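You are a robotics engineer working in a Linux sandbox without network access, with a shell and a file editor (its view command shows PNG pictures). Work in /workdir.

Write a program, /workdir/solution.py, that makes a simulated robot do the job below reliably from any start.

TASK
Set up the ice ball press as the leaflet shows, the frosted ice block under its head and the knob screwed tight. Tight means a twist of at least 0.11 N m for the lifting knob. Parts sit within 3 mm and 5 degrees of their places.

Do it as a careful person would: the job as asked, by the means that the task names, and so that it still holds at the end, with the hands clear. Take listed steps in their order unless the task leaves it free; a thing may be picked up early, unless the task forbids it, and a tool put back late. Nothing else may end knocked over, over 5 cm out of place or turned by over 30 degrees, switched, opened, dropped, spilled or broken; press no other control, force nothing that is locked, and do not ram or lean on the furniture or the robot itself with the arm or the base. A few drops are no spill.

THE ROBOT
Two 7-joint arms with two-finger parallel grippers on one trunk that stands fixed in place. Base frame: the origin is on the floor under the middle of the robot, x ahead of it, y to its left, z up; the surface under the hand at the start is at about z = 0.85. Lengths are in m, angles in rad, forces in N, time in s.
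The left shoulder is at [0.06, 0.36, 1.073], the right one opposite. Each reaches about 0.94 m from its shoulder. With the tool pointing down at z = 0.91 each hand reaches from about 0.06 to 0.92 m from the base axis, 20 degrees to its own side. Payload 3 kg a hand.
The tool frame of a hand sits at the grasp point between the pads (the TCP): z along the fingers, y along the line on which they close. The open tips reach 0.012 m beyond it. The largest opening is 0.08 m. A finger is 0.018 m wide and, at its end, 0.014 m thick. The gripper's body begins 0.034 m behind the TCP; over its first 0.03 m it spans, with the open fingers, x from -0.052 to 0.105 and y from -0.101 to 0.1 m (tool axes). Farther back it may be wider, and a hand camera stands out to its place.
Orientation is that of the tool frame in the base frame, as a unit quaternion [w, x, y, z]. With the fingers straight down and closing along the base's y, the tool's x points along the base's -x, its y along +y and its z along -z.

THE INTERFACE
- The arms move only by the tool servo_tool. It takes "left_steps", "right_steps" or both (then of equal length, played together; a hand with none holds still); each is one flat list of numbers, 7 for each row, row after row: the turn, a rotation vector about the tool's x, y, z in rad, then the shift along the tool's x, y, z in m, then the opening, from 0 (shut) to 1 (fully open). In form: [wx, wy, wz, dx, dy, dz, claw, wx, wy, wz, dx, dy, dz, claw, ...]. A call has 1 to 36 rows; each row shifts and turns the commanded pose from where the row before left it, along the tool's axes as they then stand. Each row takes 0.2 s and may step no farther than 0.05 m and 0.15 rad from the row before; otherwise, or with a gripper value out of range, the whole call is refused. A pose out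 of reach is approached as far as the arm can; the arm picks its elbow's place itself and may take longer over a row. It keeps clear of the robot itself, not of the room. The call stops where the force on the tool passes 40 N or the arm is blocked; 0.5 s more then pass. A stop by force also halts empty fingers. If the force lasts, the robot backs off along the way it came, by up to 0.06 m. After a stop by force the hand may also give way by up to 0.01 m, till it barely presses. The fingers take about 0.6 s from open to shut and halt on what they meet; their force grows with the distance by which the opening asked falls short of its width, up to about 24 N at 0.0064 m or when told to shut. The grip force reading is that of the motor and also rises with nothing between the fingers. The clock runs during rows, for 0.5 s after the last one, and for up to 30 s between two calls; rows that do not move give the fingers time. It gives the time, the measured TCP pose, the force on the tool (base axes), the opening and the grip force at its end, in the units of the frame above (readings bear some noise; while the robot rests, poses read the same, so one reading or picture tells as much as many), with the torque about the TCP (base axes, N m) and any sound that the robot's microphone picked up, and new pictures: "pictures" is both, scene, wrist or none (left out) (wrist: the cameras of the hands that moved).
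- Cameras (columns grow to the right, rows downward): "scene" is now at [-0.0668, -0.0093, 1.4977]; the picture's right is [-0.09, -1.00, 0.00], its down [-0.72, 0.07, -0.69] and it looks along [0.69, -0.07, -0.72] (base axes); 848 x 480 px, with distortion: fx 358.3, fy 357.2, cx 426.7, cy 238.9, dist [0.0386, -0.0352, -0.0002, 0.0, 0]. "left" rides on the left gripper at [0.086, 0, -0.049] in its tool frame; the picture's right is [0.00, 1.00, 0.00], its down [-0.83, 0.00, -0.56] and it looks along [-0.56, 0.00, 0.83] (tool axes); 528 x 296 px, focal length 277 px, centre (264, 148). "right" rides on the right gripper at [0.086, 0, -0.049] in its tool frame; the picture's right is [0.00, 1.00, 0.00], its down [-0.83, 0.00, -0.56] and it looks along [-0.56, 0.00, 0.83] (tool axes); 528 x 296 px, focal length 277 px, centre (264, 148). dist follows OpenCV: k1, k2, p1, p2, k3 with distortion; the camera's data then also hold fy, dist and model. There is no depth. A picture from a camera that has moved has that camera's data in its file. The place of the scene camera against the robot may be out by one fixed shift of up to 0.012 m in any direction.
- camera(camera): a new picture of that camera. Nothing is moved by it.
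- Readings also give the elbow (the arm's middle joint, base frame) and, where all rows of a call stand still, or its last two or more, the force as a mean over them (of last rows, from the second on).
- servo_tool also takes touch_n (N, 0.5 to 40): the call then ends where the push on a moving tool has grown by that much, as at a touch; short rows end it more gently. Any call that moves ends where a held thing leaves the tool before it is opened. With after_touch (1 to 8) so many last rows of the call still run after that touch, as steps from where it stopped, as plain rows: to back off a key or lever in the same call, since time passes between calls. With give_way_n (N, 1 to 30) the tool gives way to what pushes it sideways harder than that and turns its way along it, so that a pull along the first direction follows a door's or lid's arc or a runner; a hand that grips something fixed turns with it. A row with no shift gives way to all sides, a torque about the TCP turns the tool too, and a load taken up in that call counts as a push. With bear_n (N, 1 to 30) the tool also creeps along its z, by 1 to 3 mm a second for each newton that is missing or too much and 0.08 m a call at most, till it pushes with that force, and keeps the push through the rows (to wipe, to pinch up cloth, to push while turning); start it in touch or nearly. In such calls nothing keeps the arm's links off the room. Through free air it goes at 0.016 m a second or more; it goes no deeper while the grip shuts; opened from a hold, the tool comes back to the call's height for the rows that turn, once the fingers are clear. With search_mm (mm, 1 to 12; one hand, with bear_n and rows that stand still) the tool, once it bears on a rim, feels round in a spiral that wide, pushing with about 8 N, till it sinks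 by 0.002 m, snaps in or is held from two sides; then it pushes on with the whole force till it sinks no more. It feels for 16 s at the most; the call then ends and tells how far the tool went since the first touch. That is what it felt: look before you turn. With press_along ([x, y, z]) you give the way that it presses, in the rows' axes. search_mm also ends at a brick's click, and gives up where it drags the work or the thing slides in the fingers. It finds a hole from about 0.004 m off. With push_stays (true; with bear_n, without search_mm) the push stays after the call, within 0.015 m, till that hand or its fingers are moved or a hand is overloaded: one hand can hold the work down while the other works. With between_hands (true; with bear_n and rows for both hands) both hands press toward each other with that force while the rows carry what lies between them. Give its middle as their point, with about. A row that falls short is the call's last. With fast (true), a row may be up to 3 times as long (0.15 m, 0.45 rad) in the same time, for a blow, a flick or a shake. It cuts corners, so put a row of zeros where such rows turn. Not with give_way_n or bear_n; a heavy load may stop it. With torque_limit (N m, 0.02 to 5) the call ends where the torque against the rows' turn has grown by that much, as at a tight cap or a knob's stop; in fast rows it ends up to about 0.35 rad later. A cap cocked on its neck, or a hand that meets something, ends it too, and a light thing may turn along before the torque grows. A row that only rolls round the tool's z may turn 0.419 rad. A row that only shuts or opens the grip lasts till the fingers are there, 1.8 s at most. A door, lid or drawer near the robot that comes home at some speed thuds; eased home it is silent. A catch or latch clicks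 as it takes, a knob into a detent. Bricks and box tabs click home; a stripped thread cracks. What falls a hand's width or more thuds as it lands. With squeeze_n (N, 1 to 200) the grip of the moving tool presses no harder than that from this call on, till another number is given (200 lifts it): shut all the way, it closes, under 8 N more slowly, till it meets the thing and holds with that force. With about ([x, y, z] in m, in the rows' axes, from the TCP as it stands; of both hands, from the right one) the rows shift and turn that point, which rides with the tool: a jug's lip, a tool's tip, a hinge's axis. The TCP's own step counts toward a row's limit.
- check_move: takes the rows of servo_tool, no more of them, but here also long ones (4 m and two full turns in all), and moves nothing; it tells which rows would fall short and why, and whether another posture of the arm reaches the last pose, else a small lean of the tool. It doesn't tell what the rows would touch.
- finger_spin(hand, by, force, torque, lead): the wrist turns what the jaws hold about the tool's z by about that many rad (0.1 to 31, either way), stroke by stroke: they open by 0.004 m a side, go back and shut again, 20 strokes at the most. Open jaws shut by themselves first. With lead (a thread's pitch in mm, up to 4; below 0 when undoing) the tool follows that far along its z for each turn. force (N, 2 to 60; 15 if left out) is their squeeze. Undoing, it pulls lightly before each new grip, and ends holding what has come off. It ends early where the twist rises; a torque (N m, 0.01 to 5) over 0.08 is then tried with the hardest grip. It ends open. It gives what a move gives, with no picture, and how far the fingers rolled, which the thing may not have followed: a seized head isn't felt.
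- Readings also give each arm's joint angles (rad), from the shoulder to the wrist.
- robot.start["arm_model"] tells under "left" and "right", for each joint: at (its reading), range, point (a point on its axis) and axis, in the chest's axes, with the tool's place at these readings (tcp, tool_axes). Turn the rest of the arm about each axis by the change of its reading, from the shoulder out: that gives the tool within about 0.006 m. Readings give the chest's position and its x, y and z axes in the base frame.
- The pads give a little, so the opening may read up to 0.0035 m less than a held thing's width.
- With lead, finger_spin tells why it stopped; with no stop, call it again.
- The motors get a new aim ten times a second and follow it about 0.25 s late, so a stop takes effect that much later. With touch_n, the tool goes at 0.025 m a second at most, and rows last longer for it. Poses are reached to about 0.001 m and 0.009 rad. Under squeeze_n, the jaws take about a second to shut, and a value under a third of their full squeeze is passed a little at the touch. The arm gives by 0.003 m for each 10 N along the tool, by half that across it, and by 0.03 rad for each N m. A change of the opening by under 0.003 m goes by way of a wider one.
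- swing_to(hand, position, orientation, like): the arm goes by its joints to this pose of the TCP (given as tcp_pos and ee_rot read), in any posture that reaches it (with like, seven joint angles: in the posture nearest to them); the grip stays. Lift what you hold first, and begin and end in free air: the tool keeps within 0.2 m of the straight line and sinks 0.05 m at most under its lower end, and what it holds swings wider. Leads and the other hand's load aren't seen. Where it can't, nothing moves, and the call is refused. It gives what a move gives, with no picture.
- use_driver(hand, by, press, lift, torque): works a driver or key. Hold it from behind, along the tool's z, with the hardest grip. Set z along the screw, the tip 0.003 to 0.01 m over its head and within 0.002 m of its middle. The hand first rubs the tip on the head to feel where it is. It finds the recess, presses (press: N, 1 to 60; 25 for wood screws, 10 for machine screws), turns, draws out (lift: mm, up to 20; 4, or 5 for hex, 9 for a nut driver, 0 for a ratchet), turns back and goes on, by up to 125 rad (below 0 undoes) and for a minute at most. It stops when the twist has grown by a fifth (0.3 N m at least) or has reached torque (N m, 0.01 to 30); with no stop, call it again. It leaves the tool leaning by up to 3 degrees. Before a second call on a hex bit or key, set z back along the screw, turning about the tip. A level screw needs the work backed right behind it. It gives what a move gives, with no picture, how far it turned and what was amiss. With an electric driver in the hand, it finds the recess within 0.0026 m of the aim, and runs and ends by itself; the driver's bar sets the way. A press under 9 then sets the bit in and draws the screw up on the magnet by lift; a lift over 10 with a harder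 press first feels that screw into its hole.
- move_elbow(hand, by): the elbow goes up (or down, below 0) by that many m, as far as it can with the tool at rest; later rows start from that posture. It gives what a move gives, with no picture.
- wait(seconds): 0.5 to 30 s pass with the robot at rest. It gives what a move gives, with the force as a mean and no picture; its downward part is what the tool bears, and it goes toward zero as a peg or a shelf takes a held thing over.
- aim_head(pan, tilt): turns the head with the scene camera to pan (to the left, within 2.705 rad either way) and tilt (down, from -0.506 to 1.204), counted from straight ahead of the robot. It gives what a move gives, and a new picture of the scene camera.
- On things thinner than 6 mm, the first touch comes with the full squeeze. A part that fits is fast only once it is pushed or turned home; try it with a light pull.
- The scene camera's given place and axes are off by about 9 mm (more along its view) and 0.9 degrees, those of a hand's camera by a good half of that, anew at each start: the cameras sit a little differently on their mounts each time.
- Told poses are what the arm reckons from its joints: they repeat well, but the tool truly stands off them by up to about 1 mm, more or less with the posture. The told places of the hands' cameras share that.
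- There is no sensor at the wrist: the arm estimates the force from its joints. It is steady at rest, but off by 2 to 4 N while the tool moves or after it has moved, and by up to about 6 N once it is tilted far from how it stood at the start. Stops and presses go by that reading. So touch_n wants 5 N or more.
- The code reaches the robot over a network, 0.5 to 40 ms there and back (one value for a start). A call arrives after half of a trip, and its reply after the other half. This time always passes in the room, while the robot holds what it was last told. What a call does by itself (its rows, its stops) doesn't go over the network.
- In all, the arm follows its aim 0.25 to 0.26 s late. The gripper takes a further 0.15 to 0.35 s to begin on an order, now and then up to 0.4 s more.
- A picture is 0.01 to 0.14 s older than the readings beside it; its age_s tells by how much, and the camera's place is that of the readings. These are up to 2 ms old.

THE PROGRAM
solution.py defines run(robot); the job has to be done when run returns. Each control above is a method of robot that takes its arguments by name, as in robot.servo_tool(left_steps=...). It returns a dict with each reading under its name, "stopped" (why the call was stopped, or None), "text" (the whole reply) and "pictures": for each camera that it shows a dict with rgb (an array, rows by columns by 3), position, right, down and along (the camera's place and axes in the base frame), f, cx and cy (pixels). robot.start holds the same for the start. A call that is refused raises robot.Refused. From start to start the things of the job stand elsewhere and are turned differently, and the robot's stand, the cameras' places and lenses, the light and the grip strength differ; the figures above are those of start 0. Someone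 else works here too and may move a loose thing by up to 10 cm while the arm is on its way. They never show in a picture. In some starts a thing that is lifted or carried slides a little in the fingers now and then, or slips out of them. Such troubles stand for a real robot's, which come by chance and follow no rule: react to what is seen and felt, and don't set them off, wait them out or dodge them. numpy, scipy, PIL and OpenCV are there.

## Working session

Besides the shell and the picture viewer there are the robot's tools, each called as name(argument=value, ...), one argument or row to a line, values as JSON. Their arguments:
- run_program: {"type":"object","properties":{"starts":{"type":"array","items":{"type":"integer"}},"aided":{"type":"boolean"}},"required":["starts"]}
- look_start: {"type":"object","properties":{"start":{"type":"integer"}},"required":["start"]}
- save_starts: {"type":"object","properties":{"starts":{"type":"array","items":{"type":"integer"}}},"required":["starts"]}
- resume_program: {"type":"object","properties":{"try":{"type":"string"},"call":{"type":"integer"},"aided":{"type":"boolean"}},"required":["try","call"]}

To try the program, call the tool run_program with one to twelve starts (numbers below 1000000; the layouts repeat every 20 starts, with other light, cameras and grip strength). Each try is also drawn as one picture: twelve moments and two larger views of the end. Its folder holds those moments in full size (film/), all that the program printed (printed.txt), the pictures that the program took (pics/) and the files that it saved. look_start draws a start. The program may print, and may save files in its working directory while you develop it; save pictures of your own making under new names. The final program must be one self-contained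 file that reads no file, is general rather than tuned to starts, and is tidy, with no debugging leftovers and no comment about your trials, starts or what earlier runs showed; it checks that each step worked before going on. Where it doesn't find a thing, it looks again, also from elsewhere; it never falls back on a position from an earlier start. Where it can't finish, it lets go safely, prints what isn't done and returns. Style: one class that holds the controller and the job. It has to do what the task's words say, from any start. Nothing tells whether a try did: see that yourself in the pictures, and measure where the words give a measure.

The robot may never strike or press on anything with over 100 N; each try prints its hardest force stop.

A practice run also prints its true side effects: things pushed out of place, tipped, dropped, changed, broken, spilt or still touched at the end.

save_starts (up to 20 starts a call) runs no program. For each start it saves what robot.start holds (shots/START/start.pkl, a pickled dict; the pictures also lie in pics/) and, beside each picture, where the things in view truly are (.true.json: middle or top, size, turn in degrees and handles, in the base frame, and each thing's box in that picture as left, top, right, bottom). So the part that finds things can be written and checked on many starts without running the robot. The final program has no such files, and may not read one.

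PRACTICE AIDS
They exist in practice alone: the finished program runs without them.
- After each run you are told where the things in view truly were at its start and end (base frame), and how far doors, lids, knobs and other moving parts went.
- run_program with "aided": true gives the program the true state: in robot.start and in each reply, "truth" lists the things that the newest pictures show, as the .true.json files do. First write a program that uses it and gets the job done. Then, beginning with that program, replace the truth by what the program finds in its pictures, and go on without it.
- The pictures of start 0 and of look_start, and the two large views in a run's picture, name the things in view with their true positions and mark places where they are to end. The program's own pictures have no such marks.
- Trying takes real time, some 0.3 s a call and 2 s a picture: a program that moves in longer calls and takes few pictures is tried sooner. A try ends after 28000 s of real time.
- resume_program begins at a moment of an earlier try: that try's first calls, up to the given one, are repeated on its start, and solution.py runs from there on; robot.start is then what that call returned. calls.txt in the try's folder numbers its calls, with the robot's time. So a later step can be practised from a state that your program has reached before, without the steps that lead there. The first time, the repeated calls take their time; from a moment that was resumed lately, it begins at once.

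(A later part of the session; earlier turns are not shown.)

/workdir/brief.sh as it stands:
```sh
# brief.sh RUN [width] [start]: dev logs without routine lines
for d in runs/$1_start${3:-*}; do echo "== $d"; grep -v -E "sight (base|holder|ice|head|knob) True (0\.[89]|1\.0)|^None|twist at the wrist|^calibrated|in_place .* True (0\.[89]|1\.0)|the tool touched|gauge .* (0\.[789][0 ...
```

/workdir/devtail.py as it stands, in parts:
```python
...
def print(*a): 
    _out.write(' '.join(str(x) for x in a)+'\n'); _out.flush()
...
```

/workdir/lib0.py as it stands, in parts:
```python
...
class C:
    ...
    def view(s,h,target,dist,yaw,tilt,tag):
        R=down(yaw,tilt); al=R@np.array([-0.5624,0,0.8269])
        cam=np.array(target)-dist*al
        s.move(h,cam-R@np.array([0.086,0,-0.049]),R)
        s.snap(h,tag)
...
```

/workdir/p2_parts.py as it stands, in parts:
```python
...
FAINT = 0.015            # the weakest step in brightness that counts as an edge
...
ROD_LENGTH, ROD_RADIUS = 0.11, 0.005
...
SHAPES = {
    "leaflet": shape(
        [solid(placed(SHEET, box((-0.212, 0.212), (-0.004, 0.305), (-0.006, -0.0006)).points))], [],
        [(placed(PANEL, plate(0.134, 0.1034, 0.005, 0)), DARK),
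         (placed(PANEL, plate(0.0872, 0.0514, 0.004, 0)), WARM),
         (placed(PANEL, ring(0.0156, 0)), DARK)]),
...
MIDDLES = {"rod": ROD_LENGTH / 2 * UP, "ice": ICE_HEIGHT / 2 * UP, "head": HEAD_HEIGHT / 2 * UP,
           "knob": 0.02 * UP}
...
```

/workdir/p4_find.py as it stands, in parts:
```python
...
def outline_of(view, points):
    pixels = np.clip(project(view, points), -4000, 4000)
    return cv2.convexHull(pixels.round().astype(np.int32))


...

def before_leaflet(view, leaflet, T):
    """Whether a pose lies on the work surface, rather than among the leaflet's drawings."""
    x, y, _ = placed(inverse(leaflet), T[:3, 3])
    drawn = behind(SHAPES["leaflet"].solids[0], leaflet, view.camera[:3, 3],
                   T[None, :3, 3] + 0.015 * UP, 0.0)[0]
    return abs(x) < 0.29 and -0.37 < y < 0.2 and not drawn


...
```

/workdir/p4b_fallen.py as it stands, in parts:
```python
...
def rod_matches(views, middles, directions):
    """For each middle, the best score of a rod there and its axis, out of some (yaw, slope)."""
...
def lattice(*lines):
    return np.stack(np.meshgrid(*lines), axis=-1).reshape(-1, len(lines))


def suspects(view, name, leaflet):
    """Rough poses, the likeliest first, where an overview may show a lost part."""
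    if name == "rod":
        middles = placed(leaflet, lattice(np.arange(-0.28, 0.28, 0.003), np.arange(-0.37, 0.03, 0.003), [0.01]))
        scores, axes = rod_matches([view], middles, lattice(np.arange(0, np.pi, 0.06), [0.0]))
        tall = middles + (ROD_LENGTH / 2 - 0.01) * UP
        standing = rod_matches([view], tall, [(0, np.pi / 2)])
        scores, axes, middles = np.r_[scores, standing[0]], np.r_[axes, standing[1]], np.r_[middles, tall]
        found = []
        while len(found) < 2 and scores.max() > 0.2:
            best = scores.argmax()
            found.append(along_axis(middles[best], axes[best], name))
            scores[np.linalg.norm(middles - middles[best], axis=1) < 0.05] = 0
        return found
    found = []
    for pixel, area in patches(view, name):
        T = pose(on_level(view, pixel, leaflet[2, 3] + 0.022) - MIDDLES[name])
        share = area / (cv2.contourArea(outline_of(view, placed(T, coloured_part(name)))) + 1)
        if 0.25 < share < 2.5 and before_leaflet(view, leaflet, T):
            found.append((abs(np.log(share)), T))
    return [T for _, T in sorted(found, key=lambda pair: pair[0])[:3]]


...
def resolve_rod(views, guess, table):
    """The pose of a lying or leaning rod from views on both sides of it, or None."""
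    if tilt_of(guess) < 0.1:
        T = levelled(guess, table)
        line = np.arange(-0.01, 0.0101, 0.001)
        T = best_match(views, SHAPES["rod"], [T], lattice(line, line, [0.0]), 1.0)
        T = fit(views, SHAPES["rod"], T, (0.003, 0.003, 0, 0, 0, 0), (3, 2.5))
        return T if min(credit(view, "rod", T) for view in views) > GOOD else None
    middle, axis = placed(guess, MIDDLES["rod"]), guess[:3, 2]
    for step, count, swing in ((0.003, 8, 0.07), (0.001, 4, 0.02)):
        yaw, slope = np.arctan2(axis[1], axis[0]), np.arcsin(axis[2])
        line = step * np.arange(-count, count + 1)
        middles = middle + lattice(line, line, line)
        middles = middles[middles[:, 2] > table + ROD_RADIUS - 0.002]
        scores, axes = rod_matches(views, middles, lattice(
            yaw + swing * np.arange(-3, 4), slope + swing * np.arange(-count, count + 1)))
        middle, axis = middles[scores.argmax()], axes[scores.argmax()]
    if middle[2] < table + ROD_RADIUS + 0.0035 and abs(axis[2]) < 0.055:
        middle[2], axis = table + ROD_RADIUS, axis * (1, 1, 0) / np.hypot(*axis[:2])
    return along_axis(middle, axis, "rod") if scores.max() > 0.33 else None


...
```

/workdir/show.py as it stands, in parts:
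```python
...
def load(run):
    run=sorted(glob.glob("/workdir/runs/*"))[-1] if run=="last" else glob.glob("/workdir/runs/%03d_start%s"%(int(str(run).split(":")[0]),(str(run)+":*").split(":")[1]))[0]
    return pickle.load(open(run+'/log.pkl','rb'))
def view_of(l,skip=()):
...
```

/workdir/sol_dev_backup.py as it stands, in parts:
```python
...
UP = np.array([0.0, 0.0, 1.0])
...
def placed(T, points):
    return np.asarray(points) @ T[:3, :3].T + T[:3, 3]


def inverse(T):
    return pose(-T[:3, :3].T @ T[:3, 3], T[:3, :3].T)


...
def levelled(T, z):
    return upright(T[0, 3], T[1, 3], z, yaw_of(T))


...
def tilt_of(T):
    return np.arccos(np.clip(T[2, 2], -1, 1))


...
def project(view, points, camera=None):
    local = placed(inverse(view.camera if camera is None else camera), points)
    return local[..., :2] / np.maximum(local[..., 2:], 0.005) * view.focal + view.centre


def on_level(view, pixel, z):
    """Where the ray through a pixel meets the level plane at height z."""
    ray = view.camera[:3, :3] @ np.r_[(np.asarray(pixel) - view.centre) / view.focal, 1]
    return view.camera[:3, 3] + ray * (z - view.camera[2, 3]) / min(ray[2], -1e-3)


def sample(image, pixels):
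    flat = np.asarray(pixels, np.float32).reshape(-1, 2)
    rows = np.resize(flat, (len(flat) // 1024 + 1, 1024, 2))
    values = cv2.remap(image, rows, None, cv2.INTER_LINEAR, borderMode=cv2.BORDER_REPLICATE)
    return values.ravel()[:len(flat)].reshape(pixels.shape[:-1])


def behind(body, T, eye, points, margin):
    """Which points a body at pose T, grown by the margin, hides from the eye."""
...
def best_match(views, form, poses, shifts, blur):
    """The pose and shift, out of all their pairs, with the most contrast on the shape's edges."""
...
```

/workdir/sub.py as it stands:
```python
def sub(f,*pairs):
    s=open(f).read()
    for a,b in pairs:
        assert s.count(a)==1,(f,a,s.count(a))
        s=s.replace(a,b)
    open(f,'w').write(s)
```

```bash
cd /workdir; sh brief.sh 026 190 2 70
```

```text
== runs/026_start2
rod 1 height 0.0
DROP rod 2 0.90 [596.4, 120.5, 1028.5]
Trouble: the rod 2 slipped out of the fingers
#17 in_place rod 2 False 0.54
#21 examine rod guess [407.8, -34.6, 860.3] -> False truth [([0.596, 0.121, 0.961], 0), ([0.54, 0.072, 0.937], 0)]
#23 examine rod guess [407.9, 19.4, 860.3] -> False truth [([0.596, 0.121, 0.961], 0), ([0.54, 0.072, 0.937], 0)]
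#26 examine rod guess [672.4, 207.7, 860.3] -> False truth [([0.596, 0.121, 0.961], 0), ([0.54, 0.072, 0.937], 0)]
#28 examine rod guess [645.4, 177.8, 905.3] -> False truth [([0.596, 0.121, 0.961], 0), ([0.54, 0.072, 0.937], 0)]
#31 examine rod guess [630.3, 141.8, 860.3] -> False truth [([0.596, 0.121, 0.961], 0), ([0.54, 0.072, 0.937], 0)]
  [164 swing_to t=248.8] ['[-0.9 -1.1  0.7  2.4  0.6  1.6 -0.5]->[ 0.  -0.8  0.   2.5  0.   1.4  0.1]']
#33 examine rod guess [693.4, 174.7, 860.3] -> False truth [([0.596, 0.121, 0.961], 0), ([0.54, 0.072, 0.937], 0)]
#36 examine rod guess [413.6, -106.6, 860.3] -> False truth [([0.596, 0.121, 0.961], 0), ([0.54, 0.072, 0.937], 0)]
#38 examine rod guess [411.5, 235.4, 860.3] -> False truth [([0.596, 0.121, 0.961], 0), ([0.54, 0.072, 0.937], 0)]
  [212 swing_to t=321.2] ['[-0.7 -0.9  0.5  2.5  0.4  1.5 -0.3]->[ 0.  -0.8  0.   2.5  0.   1.4  0.1]']
#41 examine rod guess [408.5, 232.4, 860.3] -> False truth [([0.596, 0.121, 0.961], 0), ([0.54, 0.072, 0.937], 0)]
#43 examine rod guess [408.0, 52.4, 860.3] -> False truth [([0.596, 0.121, 0.961], 0), ([0.54, 0.072, 0.937], 0)]
Trouble: cannot find the rod 2
  [239 swing_to t=367.1] ['[-2.2  0.9  2.6  2.5 -0.4  1.5  0.6]->[ 0.1 -0.8 -0.   2.5 -0.   1.4  0.1]']
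#44 in_place rod 2 True 0.65
Trouble: the ice is no longer between the fingers
#47 in_place rod 2 False 0.57
#47 in_place ice False 0.00
#51 examine rod guess [618.2, 114.9, 905.3] -> False truth [([0.596, 0.121, 0.961], 0), ([0.54, 0.072, 0.937], 0)]
#53 examine rod guess [407.7, -55.6, 860.3] -> False truth [([0.596, 0.121, 0.961], 0), ([0.54, 0.072, 0.937], 0)]
#56 examine rod guess [345.2, 118.6, 860.3] -> False truth [([0.596, 0.121, 0.961], 0), ([0.54, 0.072, 0.937], 0)]
#58 examine rod guess [510.3, 157.2, 905.3] -> False truth [([0.596, 0.121, 0.961], 0), ([0.54, 0.072, 0.937], 0)]
#61 examine rod guess [648.3, 150.8, 905.3] -> False truth [([0.596, 0.121, 0.961], 0), ([0.54, 0.072, 0.937], 0)]
#63 examine rod guess [693.4, 174.7, 860.3] -> False truth [([0.596, 0.121, 0.961], 0), ([0.54, 0.072, 0.937], 0)]
#66 examine rod guess [483.3, 160.2, 860.3] -> False truth [([0.689, 0.047, 0.855], 90), ([0.54, 0.072, 0.937], 0)]
#68 examine rod guess [413.6, -124.6, 860.3] -> False truth [([0.689, 0.047, 0.855], 90), ([0.54, 0.072, 0.937], 0)]
#71 examine rod guess [687.0, 48.7, 860.3] -> err [-4.0, -0.3, 0.3] 0.0 tilt 90.0/90 truth [([0.689, 0.047, 0.855], 90), ([0.54, 0.072, 0.937], 0)]
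  [396 servo_tool t=597.3] ['stopped in row 2 (right hand): the force on the tool passed its limit at 40 N (the readings are from after the stop); the commanded pose is now the me']
Trouble: the right hand did not get through (stopped in row 2 (right hand): the force on the tool passed its limit at 40 N (the readings are from after the stop); the commanded pose is now t
#72 in_place rod 2 False 0.52
  [410 servo_tool t=628.2] ['stopped in row 2 (right hand): the force on the tool passed its limit at 40 N (the readings are from after the stop); the commanded pose is now the me']
Trouble: the right hand did not get through (stopped in row 2 (right hand): the force on the tool passed its limit at 40 N (the readings are from after the stop); the commanded pose is now t
#73 in_place rod 2 False 0.37
Trouble: the right hand met something on its way down
#74 in_place rod 2 False 0.29
#78 examine rod guess [684.0, 48.7, 860.3] -> err [-2.0, 0.7, -0.7] 0.0 tilt 86.0/90 truth [([0.689, 0.047, 0.855], 90), ([0.54, 0.072, 0.937], 0)]
  [460 swing_to t=721.8] ['[-0.6 -0.9  0.5  2.5  0.4  1.5 -0.3]->[ 0.1 -0.8 -0.   2.5 -0.   1.4  0.1]']
Trouble: the left hand met something on its way down
#79 in_place rod 2 False 0.41
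#83 examine rod guess [684.0, 48.7, 860.3] -> err [-3.0, 0.7, 0.3] 0.0 tilt 90.0/90 truth [([0.689, 0.047, 0.855], 90), ([0.54, 0.072, 0.937], 0)]
Trouble: the right hand met something on its way down
#84 in_place rod 2 False 0.45
#88 examine rod guess [684.0, 48.7, 860.3] -> err [-3.0, 0.7, 0.3] 0.0 tilt 90.0/90 truth [([0.689, 0.047, 0.855], 90), ([0.54, 0.072, 0.937], 0)]
  [538 swing_to t=866.0] ['[-0.6 -0.9  0.5  2.5  0.4  1.5 -0.3]->[ 0.1 -0.8 -0.   2.5 -0.   1.4  0.1]']
Trouble: the right hand met something on its way down
#89 in_place rod 2 False 0.41
#93 examine rod guess [684.0, 48.7, 860.3] -> err [-3.0, 1.7, 0.3] 0.0 tilt 90.0/90 truth [([0.689, 0.047, 0.855], 90), ([0.54, 0.072, 0.937], 0)]
Trouble: the right hand met something on its way down
#94 in_place rod 2 False 0.38
Not done: the rod 2 is not in place; the ice is not in place; the head is not in place; the knob is not in place; the knob is not tight
```

```bash
cd /workdir && sh brief.sh 026 190 11 70
```

```text
== runs/026_start11
rod 1 height 0.1
rod 2 height 0.1
DROP ice 0.47 [445.3, 54.9, 1063.6]
  [108 servo_tool t=144.9] ['heard: thud']
Trouble: the ice slipped out of the fingers
#22 in_place rod 2 True 0.73
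#22 in_place ice False 0.00
#26 examine ice guess [438.0, 157.6, 872.2] -> err [-0.2, -0.5, 0.1] 0.0 tilt 89.9/90 truth [([0.439, 0.166, 0.874], 90)]
Trouble: the right hand did not get through (None)
set down right pitch 0.88 yaw 2.20 [427.5, -307.0, 953.2] elbow [0.0591, -0.3999, 1.3968]
#27 in_place rod 2 True 0.71
#27 in_place ice False 0.00
#30 examine ice guess [429.4, -308.8, 872.2] -> err [0.4, -0.1, 0.1] 0.0 tilt 0.7/180 truth [([0.428, -0.309, 0.872], 180)]
ice height 0.2
DROP head 0.95 [491.7, -44.2, 1053.8]
Trouble: the head slipped out of the fingers
#38 in_place head False 0.00
Trouble: cannot find the head
#44 in_place head False 0.00
Trouble: cannot find the head
#50 in_place head False 0.00
Trouble: cannot find the head
#56 in_place rod 2 True 0.78
#56 in_place head False 0.00
Trouble: cannot find the head
#62 in_place head False 0.00
Not done: the head is not in place; the knob is not in place; the knob is not tight
```

View /workdir/runs/026_start11/film.png

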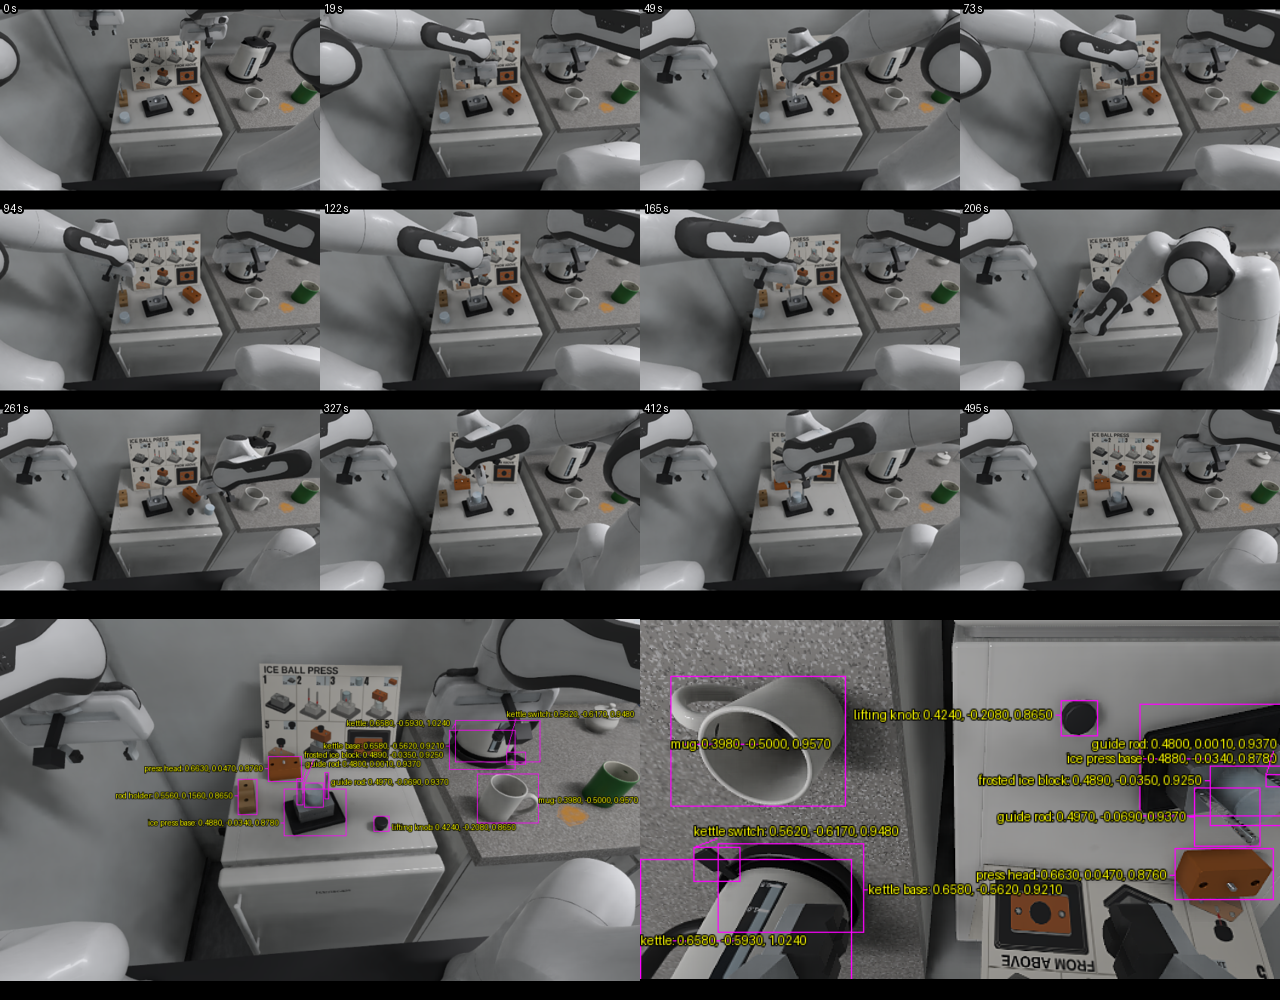

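View /workdir/runs/026_start2/film.png

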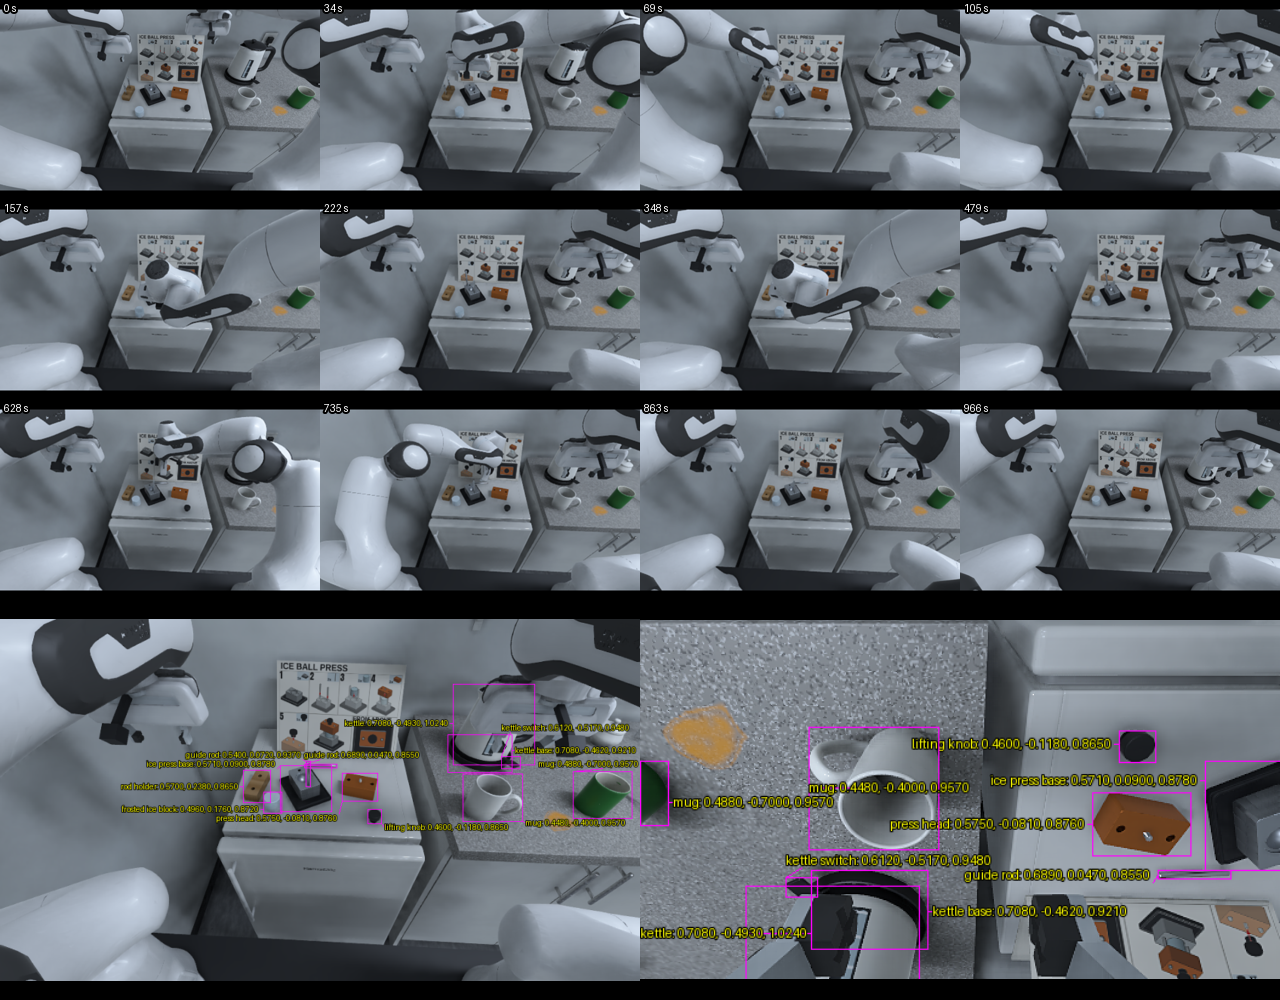

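```bash
cd /workdir && cat show.py && cat dev.py | head -60 && python3 - <<'E'
import pickle
L=pickle.load(open('runs/026_start11/log.pkl','rb'))
for i in (38,39,40,41,42,43):
    l=L[i]; print(i,l['hand'],l['tag'],l['tool'][:3,3].round(3))
print(L[39]['things']['leaflet'].round(3))
print([t for t in L[39]['truth'] if 'leaf' in t['name']])
E
```

```text
exec(open('/workdir/dev.py').read())
def kind(k): return k.split()[0]
def load(run):
    run=sorted(glob.glob("/workdir/runs/*"))[-1] if run=="last" else glob.glob("/workdir/runs/%03d_start%s"%(int(str(run).split(":")[0]),(str(run)+":*").split(":")[1]))[0]
    return pickle.load(open(run+'/log.pkl','rb'))
def view_of(l,skip=()):
    v=make_view(l['pic']); v.hand=l['hand']
    if 'camera' in l:
        v.camera,v.told,v.tool,v.opening=l['camera'],l['told'],l['tool'],l['opening']
        if v.tool is not None: v.covers=[(box(*s),v.tool) for s in finger_boxes(v.opening)]
        th=dict(l['things'])
        if l['held']: th[l['held'][0]]=v.tool@inverse(l['held'][1])
        v.covers+=[(b,T) for k,T in th.items() if k not in skip for b in SHAPES[kind(k)].solids]
    return v
if __name__=='__main__' and len(sys.argv)>2 and sys.argv[0].endswith('show.py'):
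    L=load(sys.argv[1]); k=int(sys.argv[3]) if len(sys.argv)>3 else 1; bx=eval(sys.argv[4]) if len(sys.argv)>4 else None
    ims=[]
    for i in eval(sys.argv[2]):
        l=L[i]; v=view_of(l,[n for n,_ in l['fits']])
        im=draw(v,[(SHAPES[kind(n)],T) for n,T in l['fits']],k,bx if l['hand']!='scene' else (160,90,688,386)).copy()
        cv2.putText(im,f"{i}{l['tag']}",(3,12),0,.45,(255,255,0)); ims.append(im)
    sheet(ims,max(1,1600//ims[0].shape[1]))
import pickle,sys,glob,json,time
for f in ('p1_geom.py','p2_parts.py','p3_see.py','p4_find.py','p4b_fallen.py'): exec(open('/workdir/'+f).read())
np.set_printoptions(suppress=True,precision=4,linewidth=200)
def draw(v,items,k=2,box=None):
    im=np.clip((v.rgb/1.5)**0.8*255,0,255).astype('uint8'); im=cv2.resize(im,None,fx=k,fy=k,interpolation=cv2.INTER_CUBIC)
    for form,T in items:
        e=visible_edges(v,form,T)
        if not len(e.points): continue
        f,w=find_edges(v,e,T,2.5); ok=(np.abs(misfit(v,e,f,T))<1.2)&(w>.2)
        for p,o in zip(project(v,placed(T,e.points)),ok): cv2.circle(im,tuple(np.round((p+.5)*k-.5).astype(int).tolist()),1 if k>1 else 0,(0,255,0) if o else (255,0,0),-1)
    return im if box is None else im[box[1]*k:box[3]*k,box[0]*k:box[2]*k]
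def sheet(ims,cols,name='v/a.png'):
    h=max(i.shape[0] for i in ims); w=max(i.shape[1] for i in ims); W=np.zeros((h*((len(ims)+cols-1)//cols),w*cols,3),'uint8')
    for k,i in enumerate(ims): W[k//cols*h:k//cols*h+i.shape[0],k%cols*w:k%cols*w+i.shape[1]]=i
    cv2.imwrite('/workdir/'+name,W[...,::-1])
NAMES={'ice press base':'base','guide rod':'rod','frosted ice block':'ice','press head':'head','lifting knob':'knob','rod holder':'holder','leaflet':'leaflet'}
def truth_poses(things):
    out=[]
    for t in things:
        n=NAMES.get(t['name'])
        if n:
            T=upright(*t['centre'][:2],t['centre'][2]-t['size'][2]/2,np.radians(t['yaw']))
            if n=='leaflet': T=upright(*t['centre'][:2],.85,np.radians(t['yaw']))@pose((0,-.097,0))
            if n=='holder': T=T@upright(0,0,0,np.pi/2)
            out.append((n,T))
    return out
def shot(s,c):
    d=pickle.load(open(f'/workdir/shots/{s}/start.pkl','rb'))
    return make_view(d['pictures'][c]),truth_poses(json.load(open(f'/workdir/shots/{s}/pics/000_{c}.true.json'))['things'])
38 right  sight base [ 0.447 -0.045  1.062]
39 right  [ 0.442 -0.06   1.09 ]
40 right  [ 0.415 -0.132  1.09 ]
41 right  [ 0.415 -0.111  1.09 ]
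42 right  [ 0.494 -0.097  1.09 ]
43 right  [ 0.542 -0.027  1.09 ]
[[ 0.104  0.995  0.     0.627]
 [-0.995  0.104  0.    -0.105]
 [ 0.     0.     1.     0.85 ]
 [ 0.     0.     0.     1.   ]]
[{'name': 'leaflet', 'centre': [0.781, -0.103, 0.983], 'size': [0.42, 0.193, 0.265], 'yaw': -96.0, 'tilt': 0, 'foot_top_z': [0.85, 1.115]}]
```

```bash
cd /workdir
python3 - <<'E'
from sub import sub
sub('p4_find.py',
('''def before_leaflet(view, leaflet, T):
    """Whether a pose lies on the work surface, rather than among the leaflet's drawings."""
    x, y, _ = placed(inverse(leaflet), T[:3, 3])
    drawn = behind(SHAPES["leaflet"].solids[0], leaflet, view.camera[:3, 3],
                   T[None, :3, 3] + 0.015 * UP, 0.0)[0]
    return abs(x) < 0.29 and -0.37 < y < 0.2 and not drawn
''','''def before_leaflet(view, leaflet, T):
    """Whether a pose lies on the work surface, rather than among the leaflet's drawings."""
    x, y, _ = placed(inverse(leaflet), T[:3, 3])
    drawn = behind(SHAPES["leaflet"].solids[0], leaflet, view.camera[:3, 3],
                   T[None, :3, 3] + 0.015 * UP, 0.0)[0]
    return abs(x) < 0.31 and -0.42 < y < 0.2 and not drawn
'''))
sub('p4b_fallen.py',
('''def suspects(view, name, leaflet):
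    """Rough poses, the likeliest first, where an overview may show a lost part."""
    if name == "rod":
        middles = placed(leaflet, lattice(np.arange(-0.28, 0.28, 0.003), np.arange(-0.37, 0.03, 0.003), [0.01]))
        scores, axes = rod_matches([view], middles, lattice(np.arange(0, np.pi, 0.06), [0.0]))
        tall = middles + (ROD_LENGTH / 2 - 0.01) * UP
''','''def on_top(view, points):
    """Points of the table, each raised onto the known thing that stands there."""
    points = points.copy()
    for body, T in view.covers:
        if T is not view.tool and body is not SHAPES["leaflet"].solids[0]:
            local = placed(inverse(T), points)
            local[:, 2] = body.points[:, 2].mean()
            under = (local @ body.planes[:, :3].T + body.planes[:, 3]).max(1) < 0
            points[under, 2] = np.maximum(points[under, 2], placed(T, body.points)[:, 2].max())
    return points


def suspects(view, name, surface, leaflet):
    """Rough poses, the likeliest first, where an overview may show a lost part."""
    if name == "rod":
        feet = on_top(view, placed(surface, lattice(
            np.arange(-0.27, 0.27, 0.003), np.arange(-0.31, 0.06, 0.003), [0.0])))
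        feet = feet[placed(inverse(leaflet), feet)[:, 1] < 0.01]
        middles, tall = feet + 0.008 * UP, feet + MIDDLES[name]
        scores, axes = rod_matches([view], middles, lattice(np.arange(0, np.pi, 0.06), [0.0]))
'''),
("on_level(view, pixel, leaflet[2, 3] + 0.022)","on_level(view, pixel, surface[2, 3] + 0.022)"),
('''    """The pose of a lying or leaning rod from views on both sides of it, or None."""
    if tilt_of(guess) < 0.1:
        T = levelled(guess, table)
        line = np.arange(-0.01, 0.0101, 0.001)
        T = best_match(views, SHAPES["rod"], [T], lattice(line, line, [0.0]), 1.0)
''','''    """The pose of a standing, lying or leaning rod from views on both sides of it, or None."""
    if tilt_of(guess) < 0.1:
        line = np.arange(-0.01, 0.0101, 0.001)
        T = best_match(views, SHAPES["rod"], [guess], lattice(line, line, [0.0]), 1.0)
'''))
E
cat > t20.py <<'E'
exec(open('show.py').read().split("if __name__")[0])
for run,idx in (('26:2',[19,24,29,34,39,49,54,59,64,69,76]),):
    L=load(run)
    for i in idx:
        l=L[i]; v=view_of(l); leaf=levelled(l['things']['leaflet'],.8503)
        t=time.time(); S=suspects(v,'rod',leaf,leaf)
        print(i,l['tag'],[(placed(T,MIDDLES['rod']).round(3).tolist(),round(float(tilt_of(T)),1)) for T in S],[t['centre'] for t in l['truth'] if 'guide' in t['name']][:1],'%.1f'%(time.time()-t))
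E
python3 t20.py
```

```text
19  [([0.408, -0.036, 0.858], 1.6), ([0.408, 0.018, 0.858], 1.6)] [[0.596, 0.121, 0.961]] 1.3
24  [([0.675, 0.21, 0.858], 1.6), ([0.645, 0.177, 0.905], 0.0)] [[0.596, 0.121, 0.961]] 1.3
29  [([0.591, 0.117, 0.914], 1.6), ([0.624, 0.138, 0.87], 1.6)] [[0.596, 0.121, 0.961]] 1.4
34  [([0.411, -0.108, 0.858], 1.6), ([0.412, 0.234, 0.858], 1.6)] [[0.596, 0.121, 0.961]] 1.4
39  [([0.409, 0.231, 0.858], 1.6), ([0.408, 0.081, 0.858], 1.6)] [[0.596, 0.121, 0.961]] 1.4
49  [([0.657, 0.108, 0.905], 0.0), ([0.408, -0.057, 0.858], 1.6)] [[0.596, 0.121, 0.961]] 1.4
54  [([0.525, 0.189, 0.858], 1.6), ([0.405, 0.027, 0.905], 0.0)] [[0.596, 0.121, 0.961]] 1.3
59  [([0.591, 0.117, 0.914], 1.6), ([0.549, 0.093, 0.961], 0.0)] [[0.596, 0.121, 0.961]] 1.2
64  [([0.483, 0.159, 0.858], 1.6), ([0.531, 0.141, 0.905], 0.0)] [[0.596, 0.121, 0.961]] 1.3
69  [([0.687, 0.048, 0.858], 1.6), ([0.408, 0.051, 0.858], 1.6)] [[0.689, 0.047, 0.855]] 1.3
76  [([0.684, 0.051, 0.858], 1.6), ([0.653, -0.237, 0.858], 1.6)] [[0.689, 0.047, 0.855]] 1.3
```

```bash
cd /workdir && python3 show.py 26:2 "[17,19,24,29,34,39]" 1
```

```text
(no output)
```

View /workdir/v/a.png

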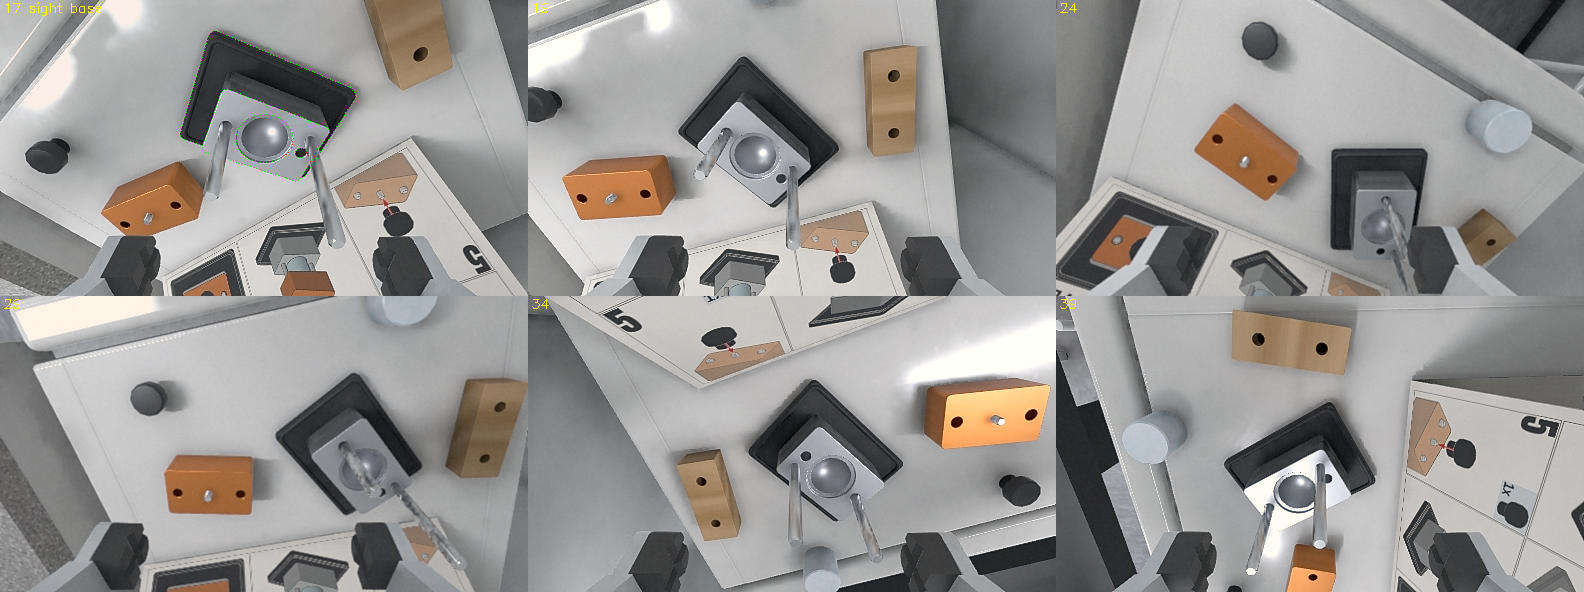

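```bash
cd /workdir && cat > t20.py <<'E'
exec(open('show.py').read().split("if __name__")[0])
def standing_scores(view, feet):
    side = np.cross(UP, feet - view.camera[:3, 3])
    side = (side / np.linalg.norm(side, axis=1, keepdims=True))[:, None]
    axis = feet[:, None] + np.r_[-0.02,-0.01, np.linspace(0.008, 0.104, 13), 0.125,0.135][:, None] * UP
    free = np.ones(view.gray.shape, np.float32)
    for body, T in view.covers:
        if T is view.tool or body is SHAPES["rod"].solids[0]:
            cv2.fillConvexPoly(free, outline_of(view, placed(T, body.points)), 0)
    free=cv2.erode(free,np.ones((5,5)))
    slopes=[np.gradient(cv2.GaussianBlur(image,(0,0),0.8)) for image in (view.gray,view.warm)]
    res=[]
    for s in (1,-1):
        px=project(view,axis+s*ROD_RADIUS*side)
        along=px[:,-1]-px[:,0]; along/=np.linalg.norm(along,axis=1,keepdims=True)
        ax,ay=along.T[:,:,None]
        across=np.hypot(*[sample(d,px)*ax-sample(r,px)*ay for d,r in slopes])
        with_=np.hypot(*[sample(d,px)*ay+sample(r,px)*ax for d,r in slopes])
        e=np.tanh(np.maximum(across-2*with_,0)/(1.5*FAINT))*sample(free,px)*np.all((px>1)&(px<view.size-2),axis=2)
        res.append(e)
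    e=np.sqrt(res[0]*res[1])
    return e[:,2:-2].mean(1)-0.5*np.maximum(e[:,:2].mean(1),e[:,-2:].mean(1))
for run,idx in (('26:2',[17,19,24,29,34,39,49,54,59,64,69,76]),('26:11',[39,40,41,42,43]),('23:8',range(10,60,4))):
    L=load(run)
    for i in idx:
        if i>=len(L) or L[i]['hand']=='scene': continue
        l=L[i]; v=view_of(l,['rod 2']); leaf=levelled(l['things']['leaflet'],.8503)
        feet = on_top(v, placed(leaf, lattice(np.arange(-0.27, 0.27, 0.002), np.arange(-0.31, 0.01, 0.002), [0.0])))
        t=time.time(); S=standing_scores(v,feet); out=[]
        for _ in range(2):
            b=S.argmax(); out.append(((feet[b]+MIDDLES['rod']).round(3).tolist(),round(float(S[b]),2))); S[np.linalg.norm(feet-feet[b],axis=1)<.03]=0
        print(i,out,[t['centre'] for t in l['truth'] if 'guide' in t['name']][:2],'%.1f'%(time.time()-t))
E
python3 t20.py
```

```text
17 [([0.606, 0.117, 0.961], 0.79), ([0.628, 0.109, 0.917], 0.71)] [[0.596, 0.121, 0.961], [0.54, 0.072, 0.937]] 0.2
19 [([0.604, 0.119, 0.961], 0.67), ([0.638, 0.109, 0.917], 0.63)] [[0.596, 0.121, 0.961], [0.54, 0.072, 0.937]] 0.2
24 [([0.59, 0.027, 0.905], 0.47), ([0.402, 0.173, 0.905], 0.45)] [[0.596, 0.121, 0.961], [0.54, 0.072, 0.937]] 0.2
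29 [([0.606, 0.127, 0.961], 0.57), ([0.4, -0.077, 0.905], 0.54)] [[0.596, 0.121, 0.961], [0.54, 0.072, 0.937]] 0.2
34 [([0.59, 0.123, 0.961], 0.78), ([0.574, 0.129, 0.917], 0.75)] [[0.596, 0.121, 0.961], [0.54, 0.072, 0.937]] 0.2
39 [([0.596, 0.125, 0.961], 0.75), ([0.599, 0.237, 0.935], 0.62)] [[0.596, 0.121, 0.961], [0.54, 0.072, 0.937]] 0.2
49 [([0.596, 0.121, 0.961], 0.68), ([0.63, 0.115, 0.917], 0.67)] [[0.596, 0.121, 0.961], [0.54, 0.072, 0.937]] 0.2
54 [([0.706, -0.067, 0.905], 0.54), ([0.58, 0.023, 0.905], 0.53)] [[0.596, 0.121, 0.961], [0.54, 0.072, 0.937]] 0.2
59 [([0.592, 0.119, 0.961], 0.6), ([0.624, 0.139, 0.917], 0.6)] [[0.596, 0.121, 0.961], [0.54, 0.072, 0.937]] 0.2
64 [([0.57, 0.133, 0.917], 0.62), ([0.526, 0.153, 0.905], 0.6)] [[0.596, 0.121, 0.961], [0.54, 0.072, 0.937]] 0.2
69 [([0.626, 0.173, 0.905], 0.49), ([0.562, 0.013, 0.905], 0.48)] [[0.689, 0.047, 0.855], [0.54, 0.072, 0.937]] 0.2
76 [([0.578, -0.045, 0.948], 0.48), ([0.626, 0.211, 0.905], 0.32)] [[0.689, 0.047, 0.855], [0.54, 0.072, 0.937]] 0.2
39 [([0.35, 0.065, 0.905], 0.43), ([0.351, 0.031, 0.905], 0.4)] [[0.497, -0.069, 0.937], [0.48, 0.001, 0.937]] 0.3
40 [([0.345, -0.024, 0.905], 0.83), ([0.343, -0.217, 0.905], 0.78)] [[0.497, -0.069, 0.937], [0.48, 0.001, 0.937]] 0.2
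41 [([0.343, -0.249, 0.905], 0.84), ([0.345, -0.06, 0.905], 0.8)] [[0.497, -0.069, 0.937], [0.48, 0.001, 0.937]] 0.2
42 [([0.474, 0.066, 0.905], 0.58), ([0.482, -0.009, 0.961], 0.5)] [[0.497, -0.069, 0.937], [0.48, 0.001, 0.937]] 0.2
43 [([0.483, 0.001, 0.961], 0.65), ([0.423, 0.001, 0.917], 0.37)] [[0.497, -0.069, 0.937], [0.48, 0.001, 0.937]] 0.3
10 [([0.698, -0.018, 0.905], 0.27), ([0.504, -0.038, 0.916], 0.23)] [[0.466, 0.221, 0.913], [0.526, 0.219, 0.913]] 0.2
14 [([0.528, 0.217, 0.934], 0.64), ([0.542, 0.193, 0.905], 0.58)] [[0.466, 0.221, 0.913], [0.526, 0.219, 0.913]] 0.2
18 [([0.706, 0.008, 0.905], 0.26), ([0.544, 0.023, 0.96], 0.23)] [[0.531, 0.001, 0.937], [0.526, 0.219, 0.913]] 0.2
22 [([0.416, 0.192, 0.905], 0.37), ([0.695, 0.27, 0.905], 0.33)] [[0.531, 0.001, 0.937], [0.671, 0.112, 0.855]] 0.2
26 [([0.493, 0.044, 0.916], 0.34), ([0.704, 0.016, 0.905], 0.31)] [[0.531, 0.001, 0.937], [0.671, 0.112, 0.855]] 0.2
30 [([0.665, 0.23, 0.905], 0.18), ([0.703, 0.248, 0.905], 0.18)] [[0.531, 0.001, 0.937], [0.63, 0.24, 0.855]] 0.2
34 [([0.555, 0.237, 0.905], 0.37), ([0.703, 0.258, 0.905], 0.31)] [[0.531, 0.001, 0.937], [0.545, 0.289, 0.855]] 0.2
38 [([0.526, -0.067, 0.905], 0.49), ([0.455, -0.092, 0.905], 0.48)] [[0.531, 0.001, 0.937], [0.459, -0.091, 0.905]] 0.2
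42 [([0.52, 0.135, 0.905], 0.07), ([0.397, 0.097, 0.905], 0.07)] [[0.531, 0.001, 0.937], [0.602, 0.004, 0.937]] 0.2
46 [([0.413, 0.063, 0.905], 0.07), ([0.491, 0.06, 0.905], 0.04)] [[0.531, 0.001, 0.937], [0.602, 0.004, 0.937]] 0.2
50 [([0.495, -0.086, 0.905], 0.06), ([0.491, -0.154, 0.905], 0.05)] [[0.531, 0.001, 0.937], [0.602, 0.004, 0.937]] 0.2
```

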